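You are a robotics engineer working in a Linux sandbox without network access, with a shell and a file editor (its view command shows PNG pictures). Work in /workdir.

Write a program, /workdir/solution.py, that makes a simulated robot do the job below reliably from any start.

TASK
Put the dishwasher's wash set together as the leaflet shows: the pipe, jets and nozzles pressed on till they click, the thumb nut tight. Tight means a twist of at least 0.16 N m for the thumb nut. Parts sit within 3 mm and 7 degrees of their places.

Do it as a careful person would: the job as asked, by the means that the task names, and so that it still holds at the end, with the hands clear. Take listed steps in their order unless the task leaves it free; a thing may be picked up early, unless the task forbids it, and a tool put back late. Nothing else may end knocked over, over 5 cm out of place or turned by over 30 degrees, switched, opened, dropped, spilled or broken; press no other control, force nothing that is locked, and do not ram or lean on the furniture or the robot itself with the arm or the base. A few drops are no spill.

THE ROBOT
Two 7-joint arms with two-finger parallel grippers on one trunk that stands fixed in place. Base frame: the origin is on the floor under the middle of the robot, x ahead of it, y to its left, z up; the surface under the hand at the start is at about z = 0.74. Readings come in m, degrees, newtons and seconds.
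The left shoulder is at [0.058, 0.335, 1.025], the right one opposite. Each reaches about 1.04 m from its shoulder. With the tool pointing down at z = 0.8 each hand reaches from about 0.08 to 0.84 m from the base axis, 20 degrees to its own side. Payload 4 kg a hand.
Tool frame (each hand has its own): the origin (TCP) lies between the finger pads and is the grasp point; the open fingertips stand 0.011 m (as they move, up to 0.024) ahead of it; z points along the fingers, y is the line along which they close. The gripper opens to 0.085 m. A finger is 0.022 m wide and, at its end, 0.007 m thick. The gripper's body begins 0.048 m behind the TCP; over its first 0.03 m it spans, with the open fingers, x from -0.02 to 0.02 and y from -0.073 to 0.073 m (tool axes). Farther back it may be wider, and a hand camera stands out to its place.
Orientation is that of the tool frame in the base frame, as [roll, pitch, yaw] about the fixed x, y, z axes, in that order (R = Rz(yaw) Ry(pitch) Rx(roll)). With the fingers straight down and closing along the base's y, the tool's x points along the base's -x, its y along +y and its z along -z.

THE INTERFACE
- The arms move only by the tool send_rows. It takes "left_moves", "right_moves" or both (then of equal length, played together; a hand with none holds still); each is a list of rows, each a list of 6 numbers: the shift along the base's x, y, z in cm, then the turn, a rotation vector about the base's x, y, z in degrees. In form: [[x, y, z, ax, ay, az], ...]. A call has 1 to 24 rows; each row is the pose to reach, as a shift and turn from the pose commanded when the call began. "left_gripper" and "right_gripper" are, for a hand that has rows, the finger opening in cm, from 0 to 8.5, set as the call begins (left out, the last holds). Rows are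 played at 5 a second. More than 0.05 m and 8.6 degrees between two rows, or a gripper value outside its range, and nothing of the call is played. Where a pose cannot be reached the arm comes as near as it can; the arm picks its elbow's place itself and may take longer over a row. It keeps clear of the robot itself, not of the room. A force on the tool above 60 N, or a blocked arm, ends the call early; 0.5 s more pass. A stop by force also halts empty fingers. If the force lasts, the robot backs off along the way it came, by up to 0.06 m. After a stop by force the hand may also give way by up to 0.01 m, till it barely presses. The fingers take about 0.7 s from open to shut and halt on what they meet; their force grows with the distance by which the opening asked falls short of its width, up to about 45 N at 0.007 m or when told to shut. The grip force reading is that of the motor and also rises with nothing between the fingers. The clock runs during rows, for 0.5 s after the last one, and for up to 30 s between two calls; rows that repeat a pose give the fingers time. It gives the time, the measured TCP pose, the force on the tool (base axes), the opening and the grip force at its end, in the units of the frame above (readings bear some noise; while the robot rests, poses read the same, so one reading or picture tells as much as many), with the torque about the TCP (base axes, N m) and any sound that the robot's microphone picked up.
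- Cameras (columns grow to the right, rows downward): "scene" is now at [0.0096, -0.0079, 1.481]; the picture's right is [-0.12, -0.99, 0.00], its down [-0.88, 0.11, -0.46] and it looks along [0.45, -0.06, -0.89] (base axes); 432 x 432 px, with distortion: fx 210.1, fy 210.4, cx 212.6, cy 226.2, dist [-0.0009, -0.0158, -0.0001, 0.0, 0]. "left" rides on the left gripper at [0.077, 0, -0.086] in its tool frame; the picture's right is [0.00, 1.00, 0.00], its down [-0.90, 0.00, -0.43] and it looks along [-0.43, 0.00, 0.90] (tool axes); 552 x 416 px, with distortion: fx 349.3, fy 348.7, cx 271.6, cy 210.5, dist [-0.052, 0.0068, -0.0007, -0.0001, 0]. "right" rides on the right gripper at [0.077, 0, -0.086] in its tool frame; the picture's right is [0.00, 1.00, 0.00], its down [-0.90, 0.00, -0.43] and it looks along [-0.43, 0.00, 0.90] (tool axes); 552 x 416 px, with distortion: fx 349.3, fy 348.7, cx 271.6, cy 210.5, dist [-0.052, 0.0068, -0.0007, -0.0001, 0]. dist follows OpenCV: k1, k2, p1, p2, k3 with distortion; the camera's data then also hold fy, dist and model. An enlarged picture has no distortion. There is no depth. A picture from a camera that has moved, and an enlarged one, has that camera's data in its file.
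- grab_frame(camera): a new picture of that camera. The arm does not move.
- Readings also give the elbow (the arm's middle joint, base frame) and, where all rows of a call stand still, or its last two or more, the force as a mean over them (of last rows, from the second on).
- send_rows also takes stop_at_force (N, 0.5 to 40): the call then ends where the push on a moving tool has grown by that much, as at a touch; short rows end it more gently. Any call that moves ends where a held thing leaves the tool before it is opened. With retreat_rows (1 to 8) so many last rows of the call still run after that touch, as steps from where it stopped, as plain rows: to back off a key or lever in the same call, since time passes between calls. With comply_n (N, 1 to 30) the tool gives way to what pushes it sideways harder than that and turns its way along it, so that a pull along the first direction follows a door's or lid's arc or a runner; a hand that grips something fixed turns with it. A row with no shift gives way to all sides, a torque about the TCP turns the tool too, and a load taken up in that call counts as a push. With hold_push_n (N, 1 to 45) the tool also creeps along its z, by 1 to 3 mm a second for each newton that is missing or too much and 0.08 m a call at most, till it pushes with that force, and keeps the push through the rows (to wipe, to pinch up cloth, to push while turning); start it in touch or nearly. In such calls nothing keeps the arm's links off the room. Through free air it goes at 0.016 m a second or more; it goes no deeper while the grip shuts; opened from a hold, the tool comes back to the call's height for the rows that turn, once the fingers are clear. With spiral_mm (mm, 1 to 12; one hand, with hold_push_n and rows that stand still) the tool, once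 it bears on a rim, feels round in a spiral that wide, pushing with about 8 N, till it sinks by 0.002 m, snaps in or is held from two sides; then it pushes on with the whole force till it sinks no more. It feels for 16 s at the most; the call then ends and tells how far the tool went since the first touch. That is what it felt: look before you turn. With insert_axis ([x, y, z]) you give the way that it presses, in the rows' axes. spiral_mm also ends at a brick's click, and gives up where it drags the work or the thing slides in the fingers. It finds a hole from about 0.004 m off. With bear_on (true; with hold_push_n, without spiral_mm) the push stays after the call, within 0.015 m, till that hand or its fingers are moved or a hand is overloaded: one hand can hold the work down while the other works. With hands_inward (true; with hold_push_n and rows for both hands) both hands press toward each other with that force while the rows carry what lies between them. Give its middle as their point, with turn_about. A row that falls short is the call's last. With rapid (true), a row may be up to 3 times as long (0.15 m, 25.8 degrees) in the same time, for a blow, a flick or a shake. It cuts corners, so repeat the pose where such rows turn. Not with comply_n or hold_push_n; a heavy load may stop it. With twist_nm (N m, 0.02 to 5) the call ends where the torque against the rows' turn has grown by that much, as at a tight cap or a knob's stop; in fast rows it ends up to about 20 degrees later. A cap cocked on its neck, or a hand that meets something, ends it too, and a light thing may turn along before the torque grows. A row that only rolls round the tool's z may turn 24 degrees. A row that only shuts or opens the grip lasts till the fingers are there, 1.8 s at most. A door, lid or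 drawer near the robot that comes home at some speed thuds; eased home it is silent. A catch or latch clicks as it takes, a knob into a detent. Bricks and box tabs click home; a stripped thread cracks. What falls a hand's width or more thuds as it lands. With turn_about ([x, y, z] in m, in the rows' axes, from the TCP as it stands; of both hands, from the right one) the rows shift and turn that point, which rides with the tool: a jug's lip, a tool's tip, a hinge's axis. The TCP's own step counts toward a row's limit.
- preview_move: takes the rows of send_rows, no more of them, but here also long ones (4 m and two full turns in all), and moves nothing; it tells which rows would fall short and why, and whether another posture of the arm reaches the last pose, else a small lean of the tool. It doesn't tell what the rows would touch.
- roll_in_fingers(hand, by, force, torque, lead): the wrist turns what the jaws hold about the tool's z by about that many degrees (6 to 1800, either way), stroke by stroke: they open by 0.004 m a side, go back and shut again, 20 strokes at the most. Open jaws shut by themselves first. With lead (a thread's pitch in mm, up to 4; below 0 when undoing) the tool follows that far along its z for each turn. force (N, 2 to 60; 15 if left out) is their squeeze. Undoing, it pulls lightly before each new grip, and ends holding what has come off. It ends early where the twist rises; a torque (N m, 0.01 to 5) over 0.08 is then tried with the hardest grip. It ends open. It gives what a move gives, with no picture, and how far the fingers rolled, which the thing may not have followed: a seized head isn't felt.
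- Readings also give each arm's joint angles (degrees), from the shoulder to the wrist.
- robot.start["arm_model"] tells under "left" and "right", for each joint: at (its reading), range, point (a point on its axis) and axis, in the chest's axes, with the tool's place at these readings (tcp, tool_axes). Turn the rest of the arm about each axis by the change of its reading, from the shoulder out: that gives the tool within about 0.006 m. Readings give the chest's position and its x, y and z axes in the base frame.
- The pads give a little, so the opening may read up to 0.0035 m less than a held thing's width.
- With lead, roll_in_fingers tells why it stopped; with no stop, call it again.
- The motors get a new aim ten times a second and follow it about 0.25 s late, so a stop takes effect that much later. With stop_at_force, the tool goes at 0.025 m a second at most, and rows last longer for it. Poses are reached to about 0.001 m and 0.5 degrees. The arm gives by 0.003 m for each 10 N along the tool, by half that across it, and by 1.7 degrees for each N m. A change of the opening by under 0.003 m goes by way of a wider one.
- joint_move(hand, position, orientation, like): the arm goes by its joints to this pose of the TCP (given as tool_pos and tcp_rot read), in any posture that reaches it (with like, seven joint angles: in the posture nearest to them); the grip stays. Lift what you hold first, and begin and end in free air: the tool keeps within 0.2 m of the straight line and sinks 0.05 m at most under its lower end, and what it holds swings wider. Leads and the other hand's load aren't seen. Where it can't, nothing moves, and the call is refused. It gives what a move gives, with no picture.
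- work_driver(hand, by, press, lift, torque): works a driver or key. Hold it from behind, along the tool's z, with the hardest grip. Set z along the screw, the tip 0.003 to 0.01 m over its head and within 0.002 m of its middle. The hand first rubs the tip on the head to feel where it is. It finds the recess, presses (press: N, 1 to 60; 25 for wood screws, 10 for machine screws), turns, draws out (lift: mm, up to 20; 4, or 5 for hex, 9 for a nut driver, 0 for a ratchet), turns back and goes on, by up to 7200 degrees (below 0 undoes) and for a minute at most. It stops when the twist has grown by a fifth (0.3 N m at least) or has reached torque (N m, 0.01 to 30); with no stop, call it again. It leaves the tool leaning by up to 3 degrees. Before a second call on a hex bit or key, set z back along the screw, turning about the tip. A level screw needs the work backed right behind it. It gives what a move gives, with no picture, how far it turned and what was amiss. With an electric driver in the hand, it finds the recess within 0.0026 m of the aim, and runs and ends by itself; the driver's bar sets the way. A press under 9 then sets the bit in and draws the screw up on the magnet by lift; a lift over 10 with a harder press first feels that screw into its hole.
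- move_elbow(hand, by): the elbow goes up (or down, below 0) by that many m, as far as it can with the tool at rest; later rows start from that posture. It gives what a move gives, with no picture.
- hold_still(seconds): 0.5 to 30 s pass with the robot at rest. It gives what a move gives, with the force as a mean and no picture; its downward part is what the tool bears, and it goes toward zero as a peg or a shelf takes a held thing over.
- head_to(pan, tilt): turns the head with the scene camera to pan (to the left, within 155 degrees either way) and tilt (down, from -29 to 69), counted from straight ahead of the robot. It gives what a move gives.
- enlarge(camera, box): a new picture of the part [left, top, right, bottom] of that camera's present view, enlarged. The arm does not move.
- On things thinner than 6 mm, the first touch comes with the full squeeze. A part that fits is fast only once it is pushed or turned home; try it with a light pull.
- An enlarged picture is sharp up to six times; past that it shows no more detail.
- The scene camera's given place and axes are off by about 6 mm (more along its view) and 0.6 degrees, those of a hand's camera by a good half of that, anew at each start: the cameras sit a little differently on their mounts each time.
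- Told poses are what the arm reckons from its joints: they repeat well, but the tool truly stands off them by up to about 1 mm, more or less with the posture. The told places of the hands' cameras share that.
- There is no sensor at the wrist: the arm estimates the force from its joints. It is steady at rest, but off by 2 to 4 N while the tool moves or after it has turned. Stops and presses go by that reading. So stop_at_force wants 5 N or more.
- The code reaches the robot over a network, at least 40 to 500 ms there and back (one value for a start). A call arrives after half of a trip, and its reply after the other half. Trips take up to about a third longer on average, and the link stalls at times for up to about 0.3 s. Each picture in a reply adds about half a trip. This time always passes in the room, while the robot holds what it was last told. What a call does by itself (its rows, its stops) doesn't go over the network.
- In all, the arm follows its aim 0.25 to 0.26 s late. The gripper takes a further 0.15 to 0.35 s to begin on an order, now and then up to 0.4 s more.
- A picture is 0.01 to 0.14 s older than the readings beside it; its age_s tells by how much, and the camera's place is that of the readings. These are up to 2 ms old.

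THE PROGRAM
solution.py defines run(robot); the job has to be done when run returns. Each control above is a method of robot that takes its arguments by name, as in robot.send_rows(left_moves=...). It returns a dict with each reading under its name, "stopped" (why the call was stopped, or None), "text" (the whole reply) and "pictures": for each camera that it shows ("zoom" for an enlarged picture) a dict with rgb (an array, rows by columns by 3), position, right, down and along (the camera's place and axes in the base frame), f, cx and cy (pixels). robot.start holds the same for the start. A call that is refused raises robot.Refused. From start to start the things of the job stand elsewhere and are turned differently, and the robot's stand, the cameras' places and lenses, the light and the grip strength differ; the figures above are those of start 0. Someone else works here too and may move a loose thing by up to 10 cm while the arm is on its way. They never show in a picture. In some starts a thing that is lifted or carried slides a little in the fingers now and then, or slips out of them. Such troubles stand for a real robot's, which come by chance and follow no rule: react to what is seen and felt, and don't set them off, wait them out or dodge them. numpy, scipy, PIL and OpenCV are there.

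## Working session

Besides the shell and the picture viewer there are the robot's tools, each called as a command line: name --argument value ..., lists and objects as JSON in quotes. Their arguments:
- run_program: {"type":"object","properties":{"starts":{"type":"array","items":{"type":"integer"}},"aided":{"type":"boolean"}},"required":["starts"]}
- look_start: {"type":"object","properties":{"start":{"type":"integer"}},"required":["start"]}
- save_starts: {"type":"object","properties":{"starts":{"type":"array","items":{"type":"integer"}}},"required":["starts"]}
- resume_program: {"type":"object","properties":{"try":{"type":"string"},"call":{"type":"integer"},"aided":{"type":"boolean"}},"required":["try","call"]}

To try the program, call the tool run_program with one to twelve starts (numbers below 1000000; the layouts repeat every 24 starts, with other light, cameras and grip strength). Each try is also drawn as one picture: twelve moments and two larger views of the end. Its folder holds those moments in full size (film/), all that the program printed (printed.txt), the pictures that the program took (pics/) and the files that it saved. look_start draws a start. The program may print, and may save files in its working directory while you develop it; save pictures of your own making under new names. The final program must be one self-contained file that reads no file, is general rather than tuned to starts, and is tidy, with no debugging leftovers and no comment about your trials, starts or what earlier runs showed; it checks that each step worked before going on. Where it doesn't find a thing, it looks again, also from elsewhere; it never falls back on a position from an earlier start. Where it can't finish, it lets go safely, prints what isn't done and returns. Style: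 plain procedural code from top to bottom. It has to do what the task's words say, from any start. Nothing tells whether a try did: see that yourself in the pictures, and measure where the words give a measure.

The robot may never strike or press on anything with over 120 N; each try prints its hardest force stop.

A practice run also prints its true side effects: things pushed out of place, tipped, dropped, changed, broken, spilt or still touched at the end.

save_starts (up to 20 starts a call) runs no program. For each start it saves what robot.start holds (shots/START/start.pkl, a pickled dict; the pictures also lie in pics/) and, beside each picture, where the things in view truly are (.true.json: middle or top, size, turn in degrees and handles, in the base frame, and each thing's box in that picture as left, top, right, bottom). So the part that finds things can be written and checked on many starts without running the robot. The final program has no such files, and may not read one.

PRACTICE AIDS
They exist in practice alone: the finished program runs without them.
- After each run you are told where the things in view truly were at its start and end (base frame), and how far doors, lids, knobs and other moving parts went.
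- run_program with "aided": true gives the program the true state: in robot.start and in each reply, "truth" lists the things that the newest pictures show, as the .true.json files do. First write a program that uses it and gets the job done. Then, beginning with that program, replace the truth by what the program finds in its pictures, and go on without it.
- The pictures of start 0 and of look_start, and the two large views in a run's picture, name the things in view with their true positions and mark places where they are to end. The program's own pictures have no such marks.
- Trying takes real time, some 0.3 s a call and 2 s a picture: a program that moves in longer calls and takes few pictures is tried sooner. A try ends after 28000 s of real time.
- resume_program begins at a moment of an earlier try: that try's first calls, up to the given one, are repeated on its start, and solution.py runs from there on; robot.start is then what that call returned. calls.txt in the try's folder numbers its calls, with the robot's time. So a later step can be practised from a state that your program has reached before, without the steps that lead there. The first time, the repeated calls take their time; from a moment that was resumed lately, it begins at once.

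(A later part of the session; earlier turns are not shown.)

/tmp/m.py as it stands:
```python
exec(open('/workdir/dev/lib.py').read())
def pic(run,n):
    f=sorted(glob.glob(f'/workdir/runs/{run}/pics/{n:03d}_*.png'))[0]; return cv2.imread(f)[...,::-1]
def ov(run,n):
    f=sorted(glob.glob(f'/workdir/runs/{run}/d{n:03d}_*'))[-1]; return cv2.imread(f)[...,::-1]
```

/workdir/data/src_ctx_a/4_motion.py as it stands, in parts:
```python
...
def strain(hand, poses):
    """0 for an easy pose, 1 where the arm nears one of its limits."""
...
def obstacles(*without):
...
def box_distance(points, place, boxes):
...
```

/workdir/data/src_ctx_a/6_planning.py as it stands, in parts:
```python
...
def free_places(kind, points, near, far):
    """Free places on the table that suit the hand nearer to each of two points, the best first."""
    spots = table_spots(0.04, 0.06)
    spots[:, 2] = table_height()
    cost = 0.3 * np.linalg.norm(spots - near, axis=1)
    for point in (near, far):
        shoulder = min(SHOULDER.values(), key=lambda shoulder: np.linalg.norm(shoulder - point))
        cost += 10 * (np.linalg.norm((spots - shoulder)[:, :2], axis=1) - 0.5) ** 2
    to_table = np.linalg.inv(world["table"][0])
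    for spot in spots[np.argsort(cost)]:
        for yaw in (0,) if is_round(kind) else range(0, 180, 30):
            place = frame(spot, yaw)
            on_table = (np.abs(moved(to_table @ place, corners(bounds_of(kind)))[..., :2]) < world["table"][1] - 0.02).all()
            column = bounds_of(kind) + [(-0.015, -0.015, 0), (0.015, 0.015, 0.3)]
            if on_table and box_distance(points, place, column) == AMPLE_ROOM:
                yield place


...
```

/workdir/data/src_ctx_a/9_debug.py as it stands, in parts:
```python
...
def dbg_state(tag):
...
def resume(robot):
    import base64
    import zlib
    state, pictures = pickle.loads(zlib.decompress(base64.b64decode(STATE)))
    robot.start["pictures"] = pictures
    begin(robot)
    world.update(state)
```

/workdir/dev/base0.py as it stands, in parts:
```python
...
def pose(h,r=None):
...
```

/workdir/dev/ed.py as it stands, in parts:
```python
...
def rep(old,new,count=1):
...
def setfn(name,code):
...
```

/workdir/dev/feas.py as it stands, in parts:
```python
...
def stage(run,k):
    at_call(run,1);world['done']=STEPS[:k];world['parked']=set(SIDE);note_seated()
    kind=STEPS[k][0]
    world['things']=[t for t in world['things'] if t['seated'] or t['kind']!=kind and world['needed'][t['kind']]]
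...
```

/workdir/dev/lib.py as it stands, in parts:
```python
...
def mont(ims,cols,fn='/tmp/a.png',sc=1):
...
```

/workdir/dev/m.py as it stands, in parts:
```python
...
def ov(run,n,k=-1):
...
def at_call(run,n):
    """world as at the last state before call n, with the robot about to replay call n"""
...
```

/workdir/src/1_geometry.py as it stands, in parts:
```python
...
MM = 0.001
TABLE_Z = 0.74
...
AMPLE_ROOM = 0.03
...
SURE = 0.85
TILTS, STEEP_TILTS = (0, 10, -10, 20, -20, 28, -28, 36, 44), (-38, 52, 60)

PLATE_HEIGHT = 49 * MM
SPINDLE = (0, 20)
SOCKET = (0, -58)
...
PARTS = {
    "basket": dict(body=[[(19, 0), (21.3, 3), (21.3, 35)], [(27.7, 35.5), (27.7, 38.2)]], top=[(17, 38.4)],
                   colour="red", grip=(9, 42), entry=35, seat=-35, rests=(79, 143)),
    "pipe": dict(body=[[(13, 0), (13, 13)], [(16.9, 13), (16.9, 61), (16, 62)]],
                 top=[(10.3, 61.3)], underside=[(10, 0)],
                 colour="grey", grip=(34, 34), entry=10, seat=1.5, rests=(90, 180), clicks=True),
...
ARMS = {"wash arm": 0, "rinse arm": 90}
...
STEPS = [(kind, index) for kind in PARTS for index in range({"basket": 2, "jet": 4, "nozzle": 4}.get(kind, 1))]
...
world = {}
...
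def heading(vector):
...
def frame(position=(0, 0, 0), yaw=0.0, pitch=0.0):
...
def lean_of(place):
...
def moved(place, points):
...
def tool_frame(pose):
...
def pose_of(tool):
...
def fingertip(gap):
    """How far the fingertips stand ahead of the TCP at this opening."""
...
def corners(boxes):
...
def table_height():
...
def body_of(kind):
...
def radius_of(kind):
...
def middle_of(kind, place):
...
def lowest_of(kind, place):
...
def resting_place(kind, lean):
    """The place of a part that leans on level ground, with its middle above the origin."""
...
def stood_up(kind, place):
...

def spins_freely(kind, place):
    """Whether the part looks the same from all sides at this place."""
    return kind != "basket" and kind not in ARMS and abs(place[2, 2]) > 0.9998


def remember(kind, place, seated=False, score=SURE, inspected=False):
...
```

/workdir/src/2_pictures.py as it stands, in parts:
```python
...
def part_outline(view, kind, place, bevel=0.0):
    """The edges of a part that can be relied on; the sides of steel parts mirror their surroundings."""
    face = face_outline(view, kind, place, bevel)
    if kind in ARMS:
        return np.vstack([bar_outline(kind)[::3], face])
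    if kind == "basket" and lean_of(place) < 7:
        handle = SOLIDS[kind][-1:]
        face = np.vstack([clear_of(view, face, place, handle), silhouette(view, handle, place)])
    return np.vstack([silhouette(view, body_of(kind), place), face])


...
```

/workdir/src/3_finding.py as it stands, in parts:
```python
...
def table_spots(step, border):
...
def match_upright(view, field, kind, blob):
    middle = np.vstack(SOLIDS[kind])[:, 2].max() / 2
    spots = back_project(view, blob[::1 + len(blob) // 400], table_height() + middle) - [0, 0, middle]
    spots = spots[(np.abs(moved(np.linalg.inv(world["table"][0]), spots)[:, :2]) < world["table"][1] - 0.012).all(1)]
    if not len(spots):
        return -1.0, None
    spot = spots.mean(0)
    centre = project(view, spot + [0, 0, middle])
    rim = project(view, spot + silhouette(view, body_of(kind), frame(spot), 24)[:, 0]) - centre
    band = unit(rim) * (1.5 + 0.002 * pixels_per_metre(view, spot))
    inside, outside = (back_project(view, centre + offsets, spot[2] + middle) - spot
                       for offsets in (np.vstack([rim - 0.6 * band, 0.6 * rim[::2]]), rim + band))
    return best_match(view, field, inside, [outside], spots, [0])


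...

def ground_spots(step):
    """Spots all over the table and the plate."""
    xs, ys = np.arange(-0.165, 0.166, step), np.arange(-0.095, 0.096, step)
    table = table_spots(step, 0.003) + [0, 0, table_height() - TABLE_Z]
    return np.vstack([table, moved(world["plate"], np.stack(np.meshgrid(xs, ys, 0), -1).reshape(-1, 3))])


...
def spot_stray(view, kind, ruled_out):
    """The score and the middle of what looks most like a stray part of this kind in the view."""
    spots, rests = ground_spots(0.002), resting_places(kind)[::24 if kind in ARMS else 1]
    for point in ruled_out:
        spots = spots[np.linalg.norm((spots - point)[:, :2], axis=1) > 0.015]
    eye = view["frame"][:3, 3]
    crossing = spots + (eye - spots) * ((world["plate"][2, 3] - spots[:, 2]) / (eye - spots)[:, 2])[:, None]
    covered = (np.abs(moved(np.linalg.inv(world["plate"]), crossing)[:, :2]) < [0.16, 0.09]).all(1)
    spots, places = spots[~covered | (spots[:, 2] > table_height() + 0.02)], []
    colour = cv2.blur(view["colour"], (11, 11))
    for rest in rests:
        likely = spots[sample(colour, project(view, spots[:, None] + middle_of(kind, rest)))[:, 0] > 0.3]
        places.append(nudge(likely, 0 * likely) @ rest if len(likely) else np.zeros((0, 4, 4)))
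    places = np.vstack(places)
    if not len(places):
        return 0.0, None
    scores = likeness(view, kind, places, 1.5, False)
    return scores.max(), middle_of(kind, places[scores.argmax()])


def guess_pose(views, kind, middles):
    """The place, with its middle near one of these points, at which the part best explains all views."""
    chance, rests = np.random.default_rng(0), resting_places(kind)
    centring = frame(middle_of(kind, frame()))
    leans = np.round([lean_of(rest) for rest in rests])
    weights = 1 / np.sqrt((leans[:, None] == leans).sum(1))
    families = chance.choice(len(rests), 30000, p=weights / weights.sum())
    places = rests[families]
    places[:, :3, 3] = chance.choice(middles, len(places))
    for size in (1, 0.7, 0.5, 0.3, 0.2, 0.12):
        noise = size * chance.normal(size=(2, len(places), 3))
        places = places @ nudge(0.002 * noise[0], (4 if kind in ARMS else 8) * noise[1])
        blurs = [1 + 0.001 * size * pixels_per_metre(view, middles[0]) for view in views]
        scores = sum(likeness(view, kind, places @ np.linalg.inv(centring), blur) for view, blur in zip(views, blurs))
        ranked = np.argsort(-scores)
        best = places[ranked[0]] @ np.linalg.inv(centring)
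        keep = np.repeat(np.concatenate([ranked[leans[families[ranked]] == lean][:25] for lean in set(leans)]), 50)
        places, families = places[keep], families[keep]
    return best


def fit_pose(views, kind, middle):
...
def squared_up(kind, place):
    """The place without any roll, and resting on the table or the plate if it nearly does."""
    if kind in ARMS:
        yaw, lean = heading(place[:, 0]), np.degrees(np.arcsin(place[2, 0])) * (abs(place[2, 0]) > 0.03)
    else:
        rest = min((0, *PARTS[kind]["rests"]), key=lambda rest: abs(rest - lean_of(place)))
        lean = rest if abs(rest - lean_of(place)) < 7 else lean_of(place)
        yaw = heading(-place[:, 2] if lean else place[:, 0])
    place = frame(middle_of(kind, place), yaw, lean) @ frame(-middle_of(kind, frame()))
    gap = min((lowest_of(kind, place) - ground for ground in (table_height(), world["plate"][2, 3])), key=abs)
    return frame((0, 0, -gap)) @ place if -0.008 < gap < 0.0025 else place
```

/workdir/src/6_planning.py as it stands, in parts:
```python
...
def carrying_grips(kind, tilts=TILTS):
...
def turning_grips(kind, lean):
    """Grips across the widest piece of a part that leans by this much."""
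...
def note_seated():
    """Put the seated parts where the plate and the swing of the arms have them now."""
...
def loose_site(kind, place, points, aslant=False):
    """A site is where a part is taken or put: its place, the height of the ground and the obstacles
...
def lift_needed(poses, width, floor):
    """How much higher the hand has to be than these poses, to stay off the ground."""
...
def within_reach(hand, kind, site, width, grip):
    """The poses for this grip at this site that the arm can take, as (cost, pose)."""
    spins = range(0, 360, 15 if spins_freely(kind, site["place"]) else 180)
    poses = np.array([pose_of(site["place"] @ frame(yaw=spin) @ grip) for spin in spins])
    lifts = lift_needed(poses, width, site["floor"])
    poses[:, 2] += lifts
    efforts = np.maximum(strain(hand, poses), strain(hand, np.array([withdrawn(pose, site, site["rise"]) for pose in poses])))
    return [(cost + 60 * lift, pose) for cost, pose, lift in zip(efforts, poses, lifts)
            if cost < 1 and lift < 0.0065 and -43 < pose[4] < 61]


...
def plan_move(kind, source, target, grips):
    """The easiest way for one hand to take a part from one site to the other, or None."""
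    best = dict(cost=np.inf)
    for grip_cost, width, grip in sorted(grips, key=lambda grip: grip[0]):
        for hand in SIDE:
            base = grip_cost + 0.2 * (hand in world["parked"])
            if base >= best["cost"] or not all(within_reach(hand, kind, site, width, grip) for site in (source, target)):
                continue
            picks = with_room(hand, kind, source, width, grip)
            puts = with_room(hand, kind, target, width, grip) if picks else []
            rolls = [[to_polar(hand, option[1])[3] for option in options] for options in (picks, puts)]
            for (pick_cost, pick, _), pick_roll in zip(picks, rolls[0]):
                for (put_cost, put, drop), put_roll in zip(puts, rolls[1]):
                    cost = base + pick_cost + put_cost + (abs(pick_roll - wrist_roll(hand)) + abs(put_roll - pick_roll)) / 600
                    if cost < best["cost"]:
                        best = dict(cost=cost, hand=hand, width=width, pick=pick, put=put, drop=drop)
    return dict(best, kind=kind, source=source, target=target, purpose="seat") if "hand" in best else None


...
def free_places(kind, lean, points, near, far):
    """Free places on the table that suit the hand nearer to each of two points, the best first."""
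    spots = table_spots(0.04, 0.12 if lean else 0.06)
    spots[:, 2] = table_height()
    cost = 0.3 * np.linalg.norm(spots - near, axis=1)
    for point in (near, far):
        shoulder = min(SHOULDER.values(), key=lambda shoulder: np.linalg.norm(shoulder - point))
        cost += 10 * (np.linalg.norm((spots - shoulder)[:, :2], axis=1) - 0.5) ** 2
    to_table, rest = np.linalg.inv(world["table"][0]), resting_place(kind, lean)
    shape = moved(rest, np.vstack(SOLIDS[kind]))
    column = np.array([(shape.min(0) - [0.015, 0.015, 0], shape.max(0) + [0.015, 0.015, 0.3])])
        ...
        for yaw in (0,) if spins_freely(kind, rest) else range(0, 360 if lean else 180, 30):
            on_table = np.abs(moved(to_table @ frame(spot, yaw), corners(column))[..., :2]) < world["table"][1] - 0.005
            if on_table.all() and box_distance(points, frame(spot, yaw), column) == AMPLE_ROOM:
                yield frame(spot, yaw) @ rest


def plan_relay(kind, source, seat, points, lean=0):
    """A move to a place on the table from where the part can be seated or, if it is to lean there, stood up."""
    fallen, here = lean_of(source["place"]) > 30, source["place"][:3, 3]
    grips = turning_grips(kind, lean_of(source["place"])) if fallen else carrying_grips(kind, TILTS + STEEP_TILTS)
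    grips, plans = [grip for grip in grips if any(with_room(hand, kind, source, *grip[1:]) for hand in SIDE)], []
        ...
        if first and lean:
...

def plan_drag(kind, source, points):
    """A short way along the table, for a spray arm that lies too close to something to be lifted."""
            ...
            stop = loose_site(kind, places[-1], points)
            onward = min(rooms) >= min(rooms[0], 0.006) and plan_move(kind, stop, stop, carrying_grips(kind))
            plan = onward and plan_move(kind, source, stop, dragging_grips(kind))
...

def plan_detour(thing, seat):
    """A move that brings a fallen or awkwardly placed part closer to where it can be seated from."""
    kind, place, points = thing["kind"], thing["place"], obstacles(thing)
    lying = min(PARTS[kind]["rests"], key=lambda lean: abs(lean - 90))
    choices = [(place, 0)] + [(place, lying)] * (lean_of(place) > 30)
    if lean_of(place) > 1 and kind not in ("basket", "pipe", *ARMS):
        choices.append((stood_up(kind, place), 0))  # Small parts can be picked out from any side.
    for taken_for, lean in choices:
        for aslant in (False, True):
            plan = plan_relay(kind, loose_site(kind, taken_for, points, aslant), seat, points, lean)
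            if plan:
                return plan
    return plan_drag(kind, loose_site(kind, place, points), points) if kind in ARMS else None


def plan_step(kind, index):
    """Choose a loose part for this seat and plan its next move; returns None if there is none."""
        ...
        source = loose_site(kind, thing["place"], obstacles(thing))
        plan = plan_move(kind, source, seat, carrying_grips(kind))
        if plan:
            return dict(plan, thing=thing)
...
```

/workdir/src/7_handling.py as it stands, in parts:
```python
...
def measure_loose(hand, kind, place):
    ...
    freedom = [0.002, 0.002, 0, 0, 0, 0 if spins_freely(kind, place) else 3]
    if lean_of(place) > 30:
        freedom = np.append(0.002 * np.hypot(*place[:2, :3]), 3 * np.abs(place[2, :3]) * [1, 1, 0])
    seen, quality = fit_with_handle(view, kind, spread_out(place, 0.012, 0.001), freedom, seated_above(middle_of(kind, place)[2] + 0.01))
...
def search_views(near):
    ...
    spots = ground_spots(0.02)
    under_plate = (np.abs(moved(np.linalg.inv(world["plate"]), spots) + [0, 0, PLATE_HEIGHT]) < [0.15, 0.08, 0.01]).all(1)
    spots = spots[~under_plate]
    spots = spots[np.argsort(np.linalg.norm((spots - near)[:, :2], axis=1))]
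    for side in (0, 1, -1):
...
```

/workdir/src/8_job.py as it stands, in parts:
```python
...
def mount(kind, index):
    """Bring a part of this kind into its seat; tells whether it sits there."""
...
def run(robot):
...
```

```bash
cd /workdir; sed -i 's/at_call(run,1);/at_call(run,8);/' dev/feas.py; export OMP_NUM_THREADS=1 OPENBLAS_NUM_THREADS=1; (timeout 560 python dev/feas.py 0 1 2 3 4 > /tmp/f1 2>&1 &  timeout 560 python dev/feas.py 0 6 9 12 15 >/tmp/f2 2>&1; wait); cat /tmp/f1 /tmp/f2
```

```text
Traceback (most recent call last):
  File "/workdir/dev/feas.py", line 19, in <module>
    remember(kind,place);t=time.time();p=plan_step(kind,index)
                                         ~~~~~~~~~^^^^^^^^^^^^
  File "/workdir/src/6_planning.py", line 216, in plan_step
    plan = plan_detour(thing, seat)
  File "/workdir/src/6_planning.py", line 195, in plan_detour
    choices = [(place, 0)] + [(place, lying)] * (lean_of(place) > 30)
                             ~~~~~~~~~~~~~~~~~^~~~~~~~~~~~~~~~~~~~~~~
TypeError: can't multiply sequence by non-int of type 'numpy.bool'
Traceback (most recent call last):
  File "/workdir/dev/feas.py", line 19, in <module>
    remember(kind,place);t=time.time();p=plan_step(kind,index)
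                                         ~~~~~~~~~^^^^^^^^^^^^
  File "/workdir/src/6_planning.py", line 216, in plan_step
    plan = plan_detour(thing, seat)
  File "/workdir/src/6_planning.py", line 195, in plan_detour
    choices = [(place, 0)] + [(place, lying)] * (lean_of(place) > 30)
                             ~~~~~~~~~~~~~~~~~^~~~~~~~~~~~~~~~~~~~~~~
TypeError: can't multiply sequence by non-int of type 'numpy.bool'
```

```bash
cd /workdir; python - <<'E'
exec(open('/workdir/dev/ed.py').read())
rep('choices = [(place, 0)] + [(place, lying)] * (lean_of(place) > 30)','choices = [(place, 0), (place, lying)] if lean_of(place) > 30 else [(place, 0)]')
E
export OMP_NUM_THREADS=1 OPENBLAS_NUM_THREADS=1; (timeout 560 python dev/feas.py 0 1 2 3 4 > /tmp/f1 2>&1 &  timeout 560 python dev/feas.py 0 6 9 12 15 >/tmp/f2 2>&1; wait); cat /tmp/f1 /tmp/f2
```

```text
basket T(-96,-137)143:NONE 1s | T(131,123)79:sea[-24,44] 0s | T(18,130)143:rel143>79[-5,58] 19s | T(-208,107)143:rel143>79[24,-40] 9s | P(71,44)0:sea[-10,-10] 1s | T(-48,149)0:sea[0,0] 0s | P(63,56)79:sea[41,0] 1s | P(-153,66)143:rel143>79[-6,57] 40s | P(-59,21)0:sea[-10,-10] 2s | P(-114,36)79:sea[41,0] 1s | P(120,-78)79:sea[-31,10] 1s | P(124,-80)143:rel143>79[-30,34] 13s
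jet T(-96,-137)180:rel180>90[-29,60] 91s | T(131,123)137:rel0>0[20,20] 7s | T(18,130)180:rel180>90[48,-42] 80s | T(-208,107)137:rel137>90[17,-29] 13s | T(-136,108)180:rel180>90[-30,59] 46s | P(71,44)0:rel0>0[20,20]a 10s | T(-48,149)0:sea[10,10] 1s | P(63,56)90:rel0>0[-10,-10] 8s | P(-153,66)137:rel0>0[10,10] 23s | T(-5,116)90:NONE 3s | P(-59,21)90:rel0>0[59,59]a 3s | P(-68,-32)137:NONE 2s
spacer P(-114,36)90:rel90>0[54,-36]a 4s | P(120,-78)0:sea[0,0] 2s | T(-185,-49)90:rel0>0[10,10] 16s | P(124,-80)90:rel0>0[10,10] 19s | P(-40,-90)0:sea[0,0] 4s | P(-84,51)90:rel90>90[-42,-42]a 11s | T(179,-17)90:rel0>0[-10,-10]a 15s | P(0,-22)90:NONE 6s | P(98,63)0:sea[10,10] 3s | P(-161,68)0:sea[10,10] 3s | T(-203,109)90:rel90>0[-42,48] 5s | T(192,-105)90:rel90>90[6,6] 30s
```

```bash
cd /workdir; cat > /tmp/t.py <<'E'
exec(open('/workdir/dev/m.py').read())
at_call('018_start24',8)
print('dist  ',*['%8d'%t for t in (-42,-36,-30,42,48,54,60)])
for d in np.arange(.25,.9,.05):
    row=[]
    for t in (-42,-36,-30,42,48,54,60):
        poses=np.array([[.058+d,.335,.765,y,t] for y in range(-180,180,15)]);s=strain('left',poses)
        row.append('%3d/%.2f'%((s<1).sum(),s.min()))
    print('%.2f  '%d,*row)
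for kind in ('pipe','jet','nozzle','nut','ring','basket'):
    lean=79 if kind=='basket' else 90;row=[]
    for c,w,g in turning_grips(kind,lean):
        for spin in (0,180):
            a=pose_of(frame((.5,0,.74))@resting_place(kind,lean)@frame(yaw=spin)@g);b=pose_of(frame((.5,0,.74))@g)
            if -43<a[4]<61 and -43<b[4]<61 and abs(g[2,3]-turning_grips(kind,lean)[0][2][2,3])<1: row.append('%d>%d lifts %.1f %.1f'%(round(a[4]),round(b[4]),lift_needed(a,w,.74)*1000,lift_needed(b,w,.74)*1000))
    print(kind,row[::3] if kind=='pipe' else row)
import cProfile,pstats
world['things']=[t for t in world['things'] if t['kind']!='pipe'];remember('pipe',world['plate']@frame((.07,.06,0),40)@resting_place('pipe',90))
cProfile.run('p=plan_step("pipe",0)','/tmp/prof');pstats.Stats('/tmp/prof').sort_stats('cumtime').print_stats(14)
E
python /tmp/t.py | cut -c1-220 | grep -v "^$"
```

```text
dist        -42      -36      -30       42       48       54       60
0.25    15/0.00  15/0.00  13/0.00   6/0.71   5/0.80   4/0.87   5/0.92
0.30    16/0.00  15/0.00  14/0.00   6/0.63   5/0.74   5/0.81   6/0.86
0.35    17/0.00  17/0.00  16/0.00   6/0.55   6/0.65   5/0.73   5/0.79
0.40    17/0.00  17/0.00  16/0.00   6/0.44   6/0.56   6/0.63   6/0.69
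0.45    17/0.00  17/0.00  18/0.00   7/0.32   6/0.45   6/0.53   5/0.58
0.50    18/0.00  18/0.00  18/0.00  13/0.20  11/0.32   9/0.42   7/0.46
0.55    14/0.00  15/0.00  19/0.00  14/0.04  11/0.19  10/0.28   7/0.31
0.60    10/0.00  13/0.00  16/0.00  10/0.00  10/0.06   9/0.14   8/0.19
0.65     9/0.00  11/0.00  13/0.00   9/0.00   8/0.00   8/0.02   8/0.13
0.70     7/0.00  11/0.00  12/0.00   7/0.00   7/0.00   6/0.00   6/0.15
0.75     8/0.00  10/0.00  10/0.00   8/0.00   5/0.00   5/0.09   4/0.10
0.80     7/0.12   6/0.00   5/0.16   7/0.12   6/0.00   6/0.00   5/0.14
0.85     7/0.21   3/0.29   3/0.67   7/0.21   5/0.10   4/0.43   4/0.53
pipe ['-42>48 lifts 0.0 0.0', '-36>54 lifts 0.0 0.0', '-30>60 lifts 0.0 0.0', '48>-42 lifts 0.0 0.0', '54>-36 lifts 0.0 0.0', '60>-30 lifts 0.0 0.0']
jet ['-42>48 lifts 2.7 5.1', '-36>54 lifts 2.2 5.4', '-30>60 lifts 1.5 5.6', '48>-42 lifts 3.2 4.6', '54>-36 lifts 3.5 4.1', '60>-30 lifts 3.7 3.4']
nozzle ['-42>48 lifts 5.2 5.2', '-36>54 lifts 4.6 5.5', '-30>60 lifts 3.9 5.7', '48>-42 lifts 5.6 4.8', '54>-36 lifts 5.9 4.2', '60>-30 lifts 6.1 3.5']
nut ['-42>48 lifts 0.0 1.5', '-36>54 lifts 0.0 1.8', '-30>60 lifts 0.0 2.0', '48>-42 lifts 0.0 1.0', '54>-36 lifts 0.0 0.5', '60>-30 lifts 0.0 0.0']
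ring ['-42>48 lifts 0.0 7.7', '-36>54 lifts 0.0 8.0', '-30>60 lifts 0.0 8.2', '48>-42 lifts 0.0 7.3', '54>-36 lifts 0.0 6.7', '60>-30 lifts 0.0 6.0']
basket ['-42>37 lifts 0.0 0.0', '-36>43 lifts 0.0 0.0', '-30>49 lifts 0.0 0.0', '-24>55 lifts 0.0 0.0', '42>-37 lifts 0.0 0.0', '48>-31 lifts 0.0 0.0', '54>-25 lifts 0.0 0.0', '60>-19 lifts 0.0 0.0']
Wed Dec 23 06:42:22 2026    /tmp/prof
         29923686 function calls in 75.985 seconds
   Ordered by: cumulative time
   List reduced from 183 to 14 due to restriction <14>
   ncalls  tottime  percall  cumtime  percall filename:lineno(function)
        1    0.000    0.000   75.985   75.985 {built-in method builtins.exec}
        1    0.000    0.000   75.985   75.985 <string>:1(<module>)
        1    0.000    0.000   75.985   75.985 /workdir/src/6_planning.py:206(plan_step)
        1    0.000    0.000   75.943   75.943 /workdir/src/6_planning.py:191(plan_detour)
        3    0.011    0.004   75.933   25.311 /workdir/src/6_planning.py:156(plan_relay)
      317    0.244    0.001   71.677    0.226 /workdir/src/6_planning.py:115(plan_move)
    42970    3.768    0.000   66.472    0.002 /workdir/src/6_planning.py:89(within_reach)
    27998    0.062    0.000   65.075    0.002 {built-in method builtins.all}
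    70115    0.134    0.000   65.060    0.001 /workdir/src/6_planning.py:121(<genexpr>)
    85940    4.781    0.000   43.243    0.001 /workdir/src/4_motion.py:17(strain)
    87921    6.828    0.000   32.920    0.000 /workdir/src/4_motion.py:3(arm_shape)
      965    0.038    0.000    8.914    0.009 /workdir/src/6_planning.py:100(with_room)
```

```bash
cd /workdir; python - <<'E'
exec(open('/workdir/dev/ed.py').read())
setfn('turning_grips','''
def turning_grips(kind, lean, new_lean):
    """Grips across the widest piece of a fallen part, by which it can be brought to a new lean."""
    points, width = np.vstack(body_of(kind)), 2 * radius_of(kind)
    waist = points[np.hypot(*points.T[:2]) > 0.49 * width, 2]
    shifts = (0, -0.016, 0.016) if np.ptp(waist) > 0.04 else (0,)
    tilts = [tilt for tilt in range(-42, 61, 6) for side in (-1, 1)]
    result = []
    for tilt in range(TILT_RANGE[0], TILT_RANGE[1] + 1, 6):
        for side in (-1, 1):
            if TILT_RANGE[0] <= round(tilt + side * (lean - new_lean)) <= TILT_RANGE[1]:
                for shift in shifts:
                    contact = tool_frame([0, 0, waist.mean() + shift, 0, tilt + side * lean])
                    result.append((abs(tilt) / 40 + 30 * abs(shift), width, contact @ frame((0, 0, 5 * MM - fingertip(width)))))
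    return result
'''.replace('''    tilts = [tilt for tilt in range(-42, 61, 6) for side in (-1, 1)]\n''',''))
rep('(-38, 52, 60)\n','(-38, 52, 60)\nTILT_RANGE = (-42, 60)\n')
rep('if cost < 1 and lift < 0.0065 and -43 < pose[4] < 61]','if cost < 1 and lift < 0.009 and TILT_RANGE[0] <= round(pose[4]) <= TILT_RANGE[1]]')
rep('if base >= best["cost"] or not all(within_reach(hand, kind, site, width, grip) for site in (source, target)):','if base >= best["cost"]:')
rep('grips = turning_grips(kind, lean_of(source["place"])) if fallen','grips = turning_grips(kind, lean_of(source["place"]), lean) if fallen')
rep('fallen, here = lean_of(source["place"]) > 30,','fallen, here = has_fallen(kind, source["place"]),')
rep('(place, lying)] if lean_of(place) > 30 else','(place, lying)] if has_fallen(kind, place) else')
rep('        plan = plan_move(kind, source, seat, carrying_grips(kind))\n','        plan = not has_fallen(kind, thing["place"]) and plan_move(kind, source, seat, carrying_grips(kind))\n')
rep('    if lean_of(place) > 30:\n        freedom','    if has_fallen(kind, place):\n        freedom')
rep('kind == "basket" and lean_of(place) < 7','kind == "basket" and not has_fallen(kind, place)',3)
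rep('def spins_freely(','''def has_fallen(kind, place):
    return lean_of(place) > (7 if kind == "basket" else 30)


def spins_freely(''')
E
export OMP_NUM_THREADS=1 OPENBLAS_NUM_THREADS=1; (timeout 560 python dev/feas.py 0 2 2 3 4 10 > /tmp/f1 2>&1 &  timeout 560 python dev/feas.py 0 6 12 12 15 >/tmp/f2 2>&1; wait); cat /tmp/f1 /tmp/f2
```

```text
Traceback (most recent call last):
  File "/workdir/dev/feas.py", line 19, in <module>
    remember(kind,place);t=time.time();p=plan_step(kind,index)
                                         ~~~~~~~~~^^^^^^^^^^^^
  File "/workdir/src/6_planning.py", line 221, in plan_step
    plan = plan_detour(thing, seat)
  File "/workdir/src/6_planning.py", line 205, in plan_detour
    plan = plan_relay(kind, loose_site(kind, taken_for, points, aslant), seat, points, lean)
  File "/workdir/src/6_planning.py", line 170, in plan_relay
    second = plan_move(kind, stop, loose_site(kind, stood_up(kind, place), points), turning_grips(kind, lean))
                                                                                    ~~~~~~~~~~~~~^^^^^^^^^^^^
TypeError: turning_grips() missing 1 required positional argument: 'new_lean'
Traceback (most recent call last):
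  File "/workdir/dev/feas.py", line 19, in <module>
    remember(kind,place);t=time.time();p=plan_step(kind,index)
                                         ~~~~~~~~~^^^^^^^^^^^^
  File "/workdir/src/6_planning.py", line 221, in plan_step
    plan = plan_detour(thing, seat)
  File "/workdir/src/6_planning.py", line 205, in plan_detour
    plan = plan_relay(kind, loose_site(kind, taken_for, points, aslant), seat, points, lean)
  File "/workdir/src/6_planning.py", line 170, in plan_relay
    second = plan_move(kind, stop, loose_site(kind, stood_up(kind, place), points), turning_grips(kind, lean))
                                                                                    ~~~~~~~~~~~~~^^^^^^^^^^^^
TypeError: turning_grips() missing 1 required positional argument: 'new_lean'
```

```bash
cd /workdir; sed -i 's/points), turning_grips(kind, lean))/points), turning_grips(kind, lean, 0))/' src/6_planning.py
export OMP_NUM_THREADS=1 OPENBLAS_NUM_THREADS=1; (timeout 560 python dev/feas.py 0 2 2 3 4 10 > /tmp/f1 2>&1 &  timeout 560 python dev/feas.py 0 6 12 12 15 >/tmp/f2 2>&1; wait); cat /tmp/f1 /tmp/f2
```

```text
pipe T(-96,-137)180:rel180>90[-29,60] 13s | T(131,123)90:rel90>90[-12,-12] 9s | T(18,130)180:rel180>90[48,-42] 8s | T(-208,107)180:rel180>90[47,-42] 12s | P(71,44)0:sea[0,0] 4s | T(-48,149)0:sea[0,0] 4s | P(63,56)90:rel90>0[-30,59] 2s | P(-153,66)180:rel180>90[-29,60] 8s | T(-5,116)90:NONE 2s | P(-59,21)0:sea[10,10] 5s | P(-114,36)90:rel90>0[-30,59] 6s | T(-185,-49)180:NONE 1s
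pipe P(124,-80)180:rel180>90[-29,60] 12s | P(-40,-90)90:rel90>0[-30,59] 2s | P(-84,51)90:rel90>0[-30,59] 5s | P(98,63)0:sea[28,28] 1s | P(-161,68)90:rel90>0[48,-42] 10s | T(-203,109)180:rel179>90[-42,47] 7s | T(126,127)180:rel180>90[-29,60] 7s | T(-24,129)90:NONE 1s | P(97,34)90:rel90>90[0,0] 8s | T(180,-130)180:rel179>90[-30,59] 10s | P(-65,-20)90:rel90>0[-30,59] 2s | P(36,16)180:rel180>90[54,-35] 6s
ring T(53,137)90:rel90>90[-6,-6] 3s | T(39,104)0:rel0>0[-38,-38]a 17s | T(-39,122)90:rel0>0[0,0] 15s | T(-35,98)90:NONE 1s | T(-56,-126)90:rel90>90[-29,-29] 2s | T(85,133)90:rel90>90[-36,-35] 2s | T(153,-132)0:sea[0,0] 3s | T(-4,142)0:sea[0,0] 5s | T(-77,-95)90:rel0>0[-38,-38]a 15s | T(104,108)90:rel90>90[6,6]a 2s | P(71,64)90:rel90>90[-12,-12] 4s | T(-43,123)0:sea[20,20] 3s
wash arm P(-131,51)0:sea[0,0] 1s | T(94,-123)0:rel0>0[52,52]a 3s | P(156,-8)0:sea[0,0] 1s | P(-7,94)0:dra[20,20] 1s | T(65,124)0:dra[0,0] 6s | T(-32,113)0:dra[0,0] 4s | T(102,105)0:dra[-20,-20] 5s | T(199,1)0:dra[0,0] 5s | P(13,93)0:sea[44,44] 1s | T(24,-146)0:sea[0,0] 2s | T(-44,147)0:sea[0,0] 0s | P(-146,26)0:sea[0,0] 0s
rinse arm P(-152,-56)0:sea[0,0] 1s | P(135,25)0:rel0>0[44,44]a 2s | T(-102,-128)0:dra[0,0] 7s | P(-112,74)0:dra[10,10] 5s | T(94,-125)0:sea[-10,-10] 1s | T(-13,97)0:rel0>0[36,36]a 5s | T(104,-123)0:dra[0,0] 8s | T(-170,-148)0:sea[0,0] 1s | T(206,-70)0:sea[-10,-10] 1s | P(-137,25)0:rel0>0[59,59] 3s | T(90,144)0:sea[-10,-10] 1s | T(203,101)0:sea[10,10] 1s
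jet T(-96,-137)180:rel180>90[-29,60] 6s | T(131,123)137:rel0>0[20,20] 8s | T(18,130)180:rel180>90[48,-42] 4s | T(-208,107)137:rel137>90[17,-29] 3s | T(-136,108)180:rel180>90[-29,60] 6s | P(71,44)0:rel0>0[20,20]a 15s | T(-48,149)0:sea[10,10] 2s | P(63,56)90:rel0>0[-10,-10] 12s | P(-153,66)137:rel0>0[10,10] 8s | T(-5,116)90:NONE 4s | P(-59,21)90:rel0>0[59,59]a 4s | P(-68,-32)137:NONE 2s
nozzle P(-114,36)130:rel130>90[53,13]a 5s | P(120,-78)90:rel90>90[-12,-12] 8s | T(-185,-49)180:rel180>90[48,-42] 3s | P(124,-80)180:rel180>90[-29,60] 3s | P(-40,-90)90:rel90>0[-30,59] 3s | P(-84,51)130:rel0>0[20,20]a 12s | T(185,-40)130:rel0>0[20,20] 12s | T(179,-17)130:rel0>0[36,36] 8s | P(0,-22)130:NONE 4s | T(188,-11)90:rel0>0[-20,-20] 13s | P(98,63)0:sea[20,20] 2s | P(-161,68)90:rel0>0[10,10] 7s
nozzle T(-203,109)130:rel130>90[11,-28] 4s | T(192,-105)180:rel180>90[-30,60] 3s | P(135,-6)90:rel0>0[-28,-28]a 9s | T(126,127)180:NONE 1s | T(-24,129)90:rel0>0[-38,-38] 3s | P(97,34)130:rel0>0[36,36]a 9s | T(-203,77)180:rel180>90[54,-35] 2s | T(180,-130)130:rel130>90[-6,33] 3s | P(-65,-20)130:NONE 3s | P(26,-72)0:rel0>0[59,59] 5s | T(-115,-112)0:sea[-20,-20] 1s | P(36,16)180:NONE 3s
nut T(53,137)90:rel0>0[-20,-20] 6s | T(39,104)0:rel0>0[-38,-38]a 5s | T(-39,122)90:rel0>0[-28,-28]a 10s | T(-35,98)90:NONE 2s | T(-56,-126)180:rel180>90[-29,60] 2s | T(85,133)90:rel90>90[-24,-24] 2s | T(153,-132)40:rel40>0[5,-34] 2s | T(-4,142)40:rel0>0[59,59] 3s | P(-80,-69)40:rel40>0[6,46] 2s | T(-77,-95)180:rel179>90[48,-41]a 3s | T(70,137)40:rel0>0[28,28] 7s | T(104,108)180:rel180>90[-30,60] 2s
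```

```bash
cd /workdir; python - <<'E'
exec(open('/workdir/dev/ed.py').read())
setfn('turning_grips','''
def turning_grips(kind, lean, new_lean):
    """Grips by which a fallen part can be brought to a new lean: across its widest piece, or by its ends."""
    points, width = np.vstack(body_of(kind)), 2 * radius_of(kind)
    waist = points[np.hypot(*points.T[:2]) > 0.49 * width, 2]
    shifts = (0, -0.016, 0.016) if np.ptp(waist) > 0.04 else (0,)
    contacts = []
    for tilt in range(TILT_RANGE[0], TILT_RANGE[1] + 1, 6):
        for side in (-1, 1):
            if TILT_RANGE[0] <= round(tilt + side * (lean - new_lean)) <= TILT_RANGE[1]:
                contacts += [(abs(tilt) / 40 + 30 * abs(shift), width, tool_frame([0, 0, waist.mean() + shift, 0, tilt + side * lean]))
                             for shift in shifts]
            if round(lean) == new_lean == 90:
                ends = np.linalg.inv(resting_place(kind, 90)) @ tool_frame([0, 0, width / 2, 90 * side, tilt])
                contacts.append((abs(tilt) / 40 + 1, points[:, 2].max(), ends))
    return [(cost, width, contact @ frame((0, 0, 5 * MM - fingertip(width)))) for cost, width, contact in contacts]
''')
setfn('stood_up','''
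def at_rest(kind, place, lean):
    """The place of the part on the same spot of the ground, with another lean."""
    spot = (*middle_of(kind, place)[:2], lowest_of(kind, place))
    return frame(spot, heading(place[:, 1]) - 90) @ resting_place(kind, lean)


def nearest_rest(kind, lean):
    return min((0, *PARTS[kind]["rests"]), key=lambda rest: abs(rest - lean))


def over_plate(points, border):
    return (np.abs(moved(np.linalg.inv(world["plate"]), points)[..., :2]) < PLATE_HALF - border).all(-1)


def over_table(points, border):
    return (np.abs(moved(np.linalg.inv(world["table"][0]), points)[..., :2]) < world["table"][1] - border).all(-1)
''')
rep('PLATE_HEIGHT = 49 * MM\n','PLATE_HALF, PLATE_HEIGHT = np.array([165, 95]) * MM, 49 * MM\n')
rep('rest = min((0, *PARTS[kind]["rests"]), key=lambda rest: abs(rest - lean_of(place)))','rest = nearest_rest(kind, lean_of(place))')
rep('''spots = spots[(np.abs(moved(np.linalg.inv(world["table"][0]), spots)[:, :2]) < world["table"][1] - 0.012).all(1)]''','spots = spots[over_table(spots, 0.012)]')
rep('''    covered = (np.abs(moved(np.linalg.inv(world["plate"]), crossing)[:, :2]) < [0.16, 0.09]).all(1)
    spots, places = spots[~covered | (spots[:, 2] > table_height() + 0.02)], []''','''    spots, places = spots[~over_plate(crossing, 0.005) | (spots[:, 2] > table_height() + 0.02)], []''')
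rep('''    under_plate = (np.abs(moved(np.linalg.inv(world["plate"]), spots) + [0, 0, PLATE_HEIGHT]) < [0.15, 0.08, 0.01]).all(1)
    spots = spots[~under_plate]
''','''    spots = spots[~over_plate(spots, 0.015) | (spots[:, 2] > table_height() + 0.02)]
''')
setfn('ground_spots','''
def ground_spots(step):
    """Spots all over the table and the plate."""
    spots = table_spots(step, 0.003) + [0, 0, table_height() - TABLE_Z]
    return np.vstack([spots, spots[over_plate(spots, 0)] + [0, 0, PLATE_HEIGHT]])
''')
rep('''    to_table, rest = np.linalg.inv(world["table"][0]), resting_place(kind, lean)
''','''    rest = resting_place(kind, lean)
''')
rep('''            on_table = np.abs(moved(to_table @ frame(spot, yaw), corners(column))[..., :2]) < world["table"][1] - 0.005
            if on_table.all() and box_distance(points, frame(spot, yaw), column) == AMPLE_ROOM:
                yield frame(spot, yaw) @ rest''','''            place = frame(spot, yaw)
            if over_table(moved(place, corners(column)), 0.005).all() and box_distance(points, place, column) == AMPLE_ROOM:
                yield place @ rest''')
rep('''            second = plan_move(kind, stop, loose_site(kind, stood_up(kind, place), points), turning_grips(kind, lean, 0))
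''','''            next_lean = nearest_rest(kind, 90) if lean > 90 else 0
            onward = loose_site(kind, at_rest(kind, place, next_lean), points)
            second = plan_move(kind, stop, onward, turning_grips(kind, lean, next_lean))
''')
setfn('plan_detour','''
def plan_detour(thing, seat):
    """A move that brings a fallen or awkwardly placed part closer to where it can be seated from."""
    kind, place, points = thing["kind"], thing["place"], obstacles(thing)
    leans = {0, nearest_rest(kind, 90), nearest_rest(kind, max(90, lean_of(place)))} if has_fallen(kind, place) else {0}
    choices = [(place, lean) for lean in sorted(leans)]
    if lean_of(place) > 1 and kind not in ("basket", "pipe", *ARMS):
        choices.append((at_rest(kind, place, 0), 0))  # Small parts can be picked out from any side.
    for taken_for, lean in choices:
        for aslant in (False, True):
            plan = plan_relay(kind, loose_site(kind, taken_for, points, aslant), seat, points, lean)
            if plan:
                return plan
    return plan_drag(kind, loose_site(kind, place, points), points) if kind in ARMS else None
''')
rep('''            onward = min(rooms) >= min(rooms[0], 0.006) and plan_move''','''            borne = (over_plate if source["floor"] > table_height() + 0.02 else over_table)(places[-1][:3, 3], 0.01)
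            onward = borne and min(rooms) >= min(rooms[0], 0.006) and plan_move''')
rep('''    world.update(state)''','''    world.update(state)
    for t in world["things"]: t.setdefault("inspected", False)''')
E
cat > dev/x_res.py <<'E'
def run(robot):
    resume(robot)
    for kind, index in [s for s in STEPS if s not in world["done"]][:1]:
        dbg_state((kind, index))
        ok = mount(kind, index); print(kind, index, ok)
        if not ok: break
        world["done"].append((kind, index)); note_seated()
    dbg_state("end")
E
ls runs/018_start{24,27,32}/state* | tr '\n' ' ' | sed 's/runs.018_start//g'; python dev/build.py dev dev/x_res.py state=runs/019_start28/state059.pkl
```

```text
24/state043.pkl 24/state056.pkl 24/state148.pkl 27/state042.pkl 27/state056.pkl 27/state069.pkl 27/state083.pkl 27/state096.pkl 27/state109.pkl 27/state124.pkl 27/state138.pkl 27/state216.pkl 32/state041.pkl 32/state054.pkl 32/state067.pkl 32/state080.pkl 32/state111.pkl 32/state125.pkl 32/state138.pkl 32/state151.pkl 32/state181.pkl 32/state194.pkl 32/state207.pkl 32/state255.pkl 32/state288.pkl 32/state302.pkl 32/state359.pkl 2115 lines
```

resume_program --try "019_start28" --call 59

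```text
start 28: the program ran to its end; ended at 278 s after 65 calls; force stops 0; side effects: none; picture: runs/020_start28/film.png
truly, at the start (base frame, m): sump plate middle [0.42, -0.054, 0.844], turned -90.0 degrees; filter basket middle [0.618, 0.087, 0.768], turned 39.0 degrees; filter basket middle [0.608, -0.159, 0.768], turned -106.0 degrees; bearing ring middle [0.388, 0.327, 0.745], turned -59.0 degrees; wash arm middle [0.517, 0.305, 0.752], turned -96.0 degrees; spacer middle [0.299, 0.209, 0.752], turned -80.0 degrees; rinse arm middle [0.774, -0.276, 0.75], turned 158.0 degrees; overflow pipe middle [0.406, -0.476, 0.771], turned 27.0 degrees; wash jet middle [0.313, 0.155, 0.748], turned 8.0 degrees; wash jet middle [0.296, 0.322, 0.748], turned -15.0 degrees; wash jet middle [0.435, 0.264, 0.748], turned -55.0 degrees; wash jet middle [0.422, 0.172, 0.748], turned 117.0 degrees; rinse nozzle middle [0.415, -0.355, 0.748], turned 84.0 degrees; rinse nozzle middle [0.291, -0.501, 0.748], turned 54.0 degrees; thumb nut middle [0.393, -0.275, 0.748], turned -162.0 degrees; leaflet middle [0.793, 0.215, 0.873], turned -94.0 degrees
truly, at the end (base frame, m): sump plate middle [0.42, -0.054, 0.844], turned -90.0 degrees; filter basket middle [0.379, 0.055, 0.782], turned -90.0 degrees; filter basket middle [0.38, -0.164, 0.782], turned -90.0 degrees; bearing ring middle [0.388, 0.327, 0.745], turned -59.0 degrees; wash arm middle [0.517, 0.305, 0.752], turned -96.0 degrees; spacer middle [0.299, 0.209, 0.752], turned -80.0 degrees; rinse arm middle [0.774, -0.276, 0.75], turned 158.0 degrees; overflow pipe middle [0.362, -0.054, 0.821], turned 27.0 degrees; wash jet middle [0.313, 0.155, 0.748], turned 8.0 degrees; wash jet middle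 [0.296, 0.322, 0.748], turned -15.0 degrees; wash jet middle [0.435, 0.264, 0.748], turned -55.0 degrees; wash jet middle [0.422, 0.172, 0.748], turned 117.0 degrees; rinse nozzle middle [0.334, -0.248, 0.748], turned -31.0 degrees; rinse nozzle middle [0.3, -0.3, 0.748], turned 39.0 degrees; thumb nut middle [0.393, -0.275, 0.748], turned -162.0 degrees
pipe 0 True
```

```bash
cd /workdir; cat > dev/log.sh <<'E'
#!/bin/bash
# log.sh run [from] [to]
awk -v a=${2:-0} -v b=${3:-9999} '$1>=a && $1<=b' /workdir/runs/$1/log.txt | grep -v " route \| seen " | sed -E 's/ T \([^)]*\)//; s/stopped in row ([0-9]+) \((left|right) hand\): (.{30}).*/STOP\1 \3/; s/\{.stop_at_force.: ([0-9]+)\}/f\1/' | cut -c1-170
E
chmod +x dev/log.sh; dev/log.sh 020_start28
```

```text
0 114 ===== ('pipe', 0)
0 114 plan right seat 0.569 0.034 [406.2 -476.5 797.3 y0 t0] [361.2 -54.4 847.8 y45 t0] 0 
2 119 SEARCH pipe (0.406 -0.476 0.74)
4 123 stray right 0.373 (0.337 -0.424 0.757)
11 138 INSPECTED pipe <314.2 -403.6 756.9 y143.3 t90.0> 0.766
11 138 plan right relay 1.59 0.0338 [352.9 -432.5 772.8 y-37 t-30] [524.6 -513.5 788.4 y75 t60] 0 
14 151 measured pipe <314.7 -403.9 756.9 y143.3 t90.0> 0.651
15 156    >  f12 [352.8 -432.3 772.6 y-37 t-30] F (-2.1 -0.5 0.8) gap 46.3
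16 157 gripped (-0.137 0.132 0.0113) 34 (-2.3 -0.6 0.7)
19 167    >  f8 [524.9 -513.3 787.9 y75 t60] F (0.2 1.4 1.4) gap 34
21 170 plan right seat 0.515 0.034 [528.7 -498.2 797.3 y75 t0] [361.2 -54.4 847.8 y135 t0] 0 
24 174 measured pipe <529.0 -497.9 740.0 y0.0 t0.0> 0.552
31 190 INSPECTED pipe <528.9 -497.0 802.0 y77.7 t180.0> 0.891
31 190 plan right relay 3.44 0.0338 [526.9 -505.9 778.7 y-102 t-30] [544.8 -484.7 766.1 y60 t60] 0 
34 207 measured pipe <529.0 -497.1 802.0 y77.7 t180.0> 0.841
35 212    >  f12 [526.9 -505.8 778.1 y-102 t-30] F (0.6 0.5 0.5) gap 46.1
36 213 gripped (-0.207 0.0958 -0.107) 34 (0 0 0.6)
40 225    >  f8 [544.8 -484.7 765.5 y60 t60] F (0.2 1.1 0.6) gap 34
42 228 plan right relay 1.31 0.0338 [557.3 -463.1 772.8 y60 t-30] [568.5 -473.9 788.4 y90 t60] 0 
45 236 measured pipe <532.3 -505.2 756.9 y-120.0 t90.0> 0.936
46 242    >  f12 [556.1 -462.6 772.5 y60 t-30] F (-1.1 -0.1 0.4) gap 45.6
47 243 gripped (-0.443 -0.299 0.311) 34 (-0.6 0.8 -0.5)
50 252    >  f8 [568.5 -474.2 788.2 y90 t60] F (-1.6 0.7 1.8) gap 34
52 255 plan right seat 0.536 0.034 [568.5 -458.0 797.3 y75 t0] [361.2 -54.4 847.8 y135 t0] 0 
55 258 measured pipe <568.3 -458.2 740.0 y0.0 t0.0> 0.958
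56 263    >  f12 [568.0 -458.2 796.9 y75 t-0] F (1.8 0.6 0.6) gap 46.1
57 265 gripped (-0.246 0.184 -0.322) 32.8 (1.2 0 0.8)
60 272 held pipe (-0.142 -0.311 -2.64) 0.282 0.951
61 272 plate 40 <0.0 0.7 -0.1 y-0.0 t0.0> 1
62 276    >  f13 [361.3 -54.0 850.3 y135 t0] F (0.2 -0.1 2.7) gap 32.3 heard: snap STOP4 the force on the tool changed 
62 276 pushed (-0.341 0.602 0.289) drop 0 snap
65 278 seated pipe <-0.0 0.8 0.0 y-0.0 t0.0> 0.95
65 278 ===== end
```

```bash
cd /workdir; cat > /tmp/t.py <<'E'
exec(open('/workdir/dev/m.py').read())
r='020_start28'
mont([ov(r,11,0),ov(r,11,1),ov(r,45),ov(r,31,0)],2)
E
python /tmp/t.py
```

```text
(no output)
```

View /tmp/a.png

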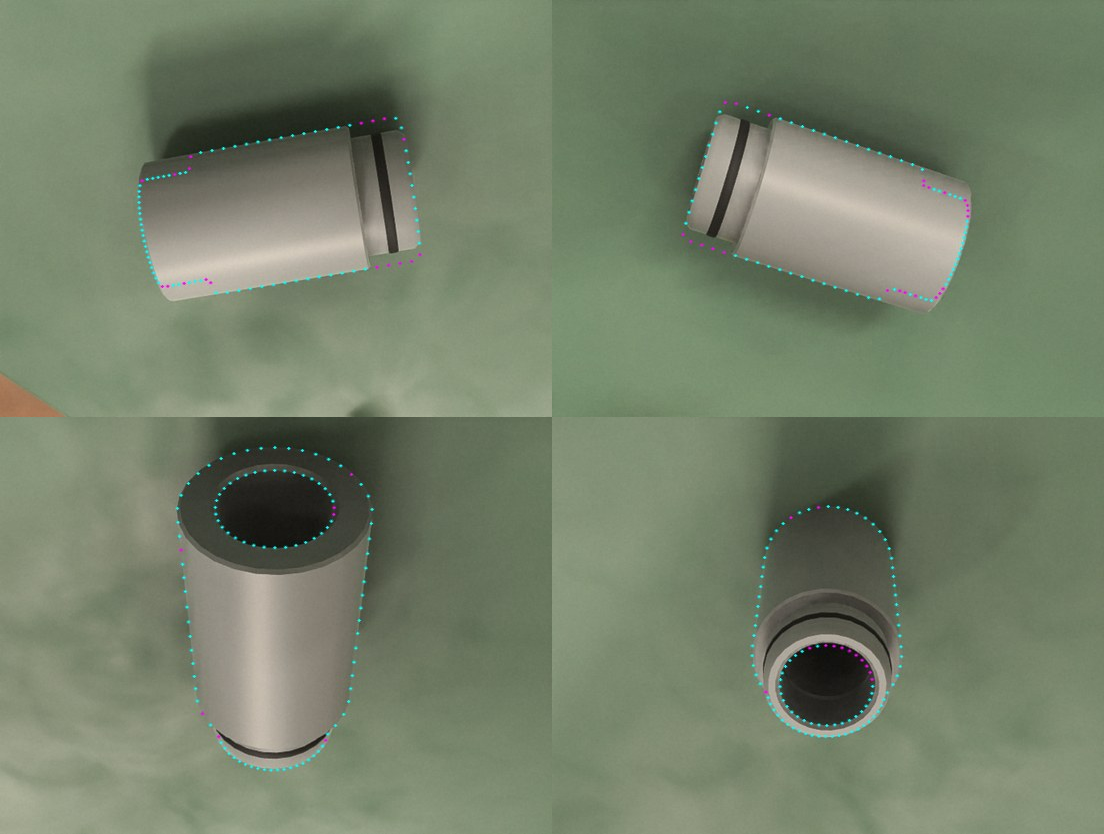

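```bash
cd /workdir; python - <<'E'
exec(open('/workdir/dev/ed.py').read())
rep('[[(13, 0), (13, 13)], [(16.9, 13), (16.9, 61), (16, 62)]]','[[(13, 0), (13.7, 2), (13.7, 15)], [(16.9, 15), (16.9, 61), (16, 62)]]')
rep('underside=[(10, 0)]','underside=[(10.8, 0)]')
rep('''        places, families = places[keep], families[keep]
''','''        places, families = places[keep], families[keep]
        if kind not in ARMS:
            places[::3] = places[::3] @ frame(pitch=180)
''')
E
python dev/build.py dev dev/x_res.py state=runs/018_start32/state255.pkl
```

```text
2117 lines
```

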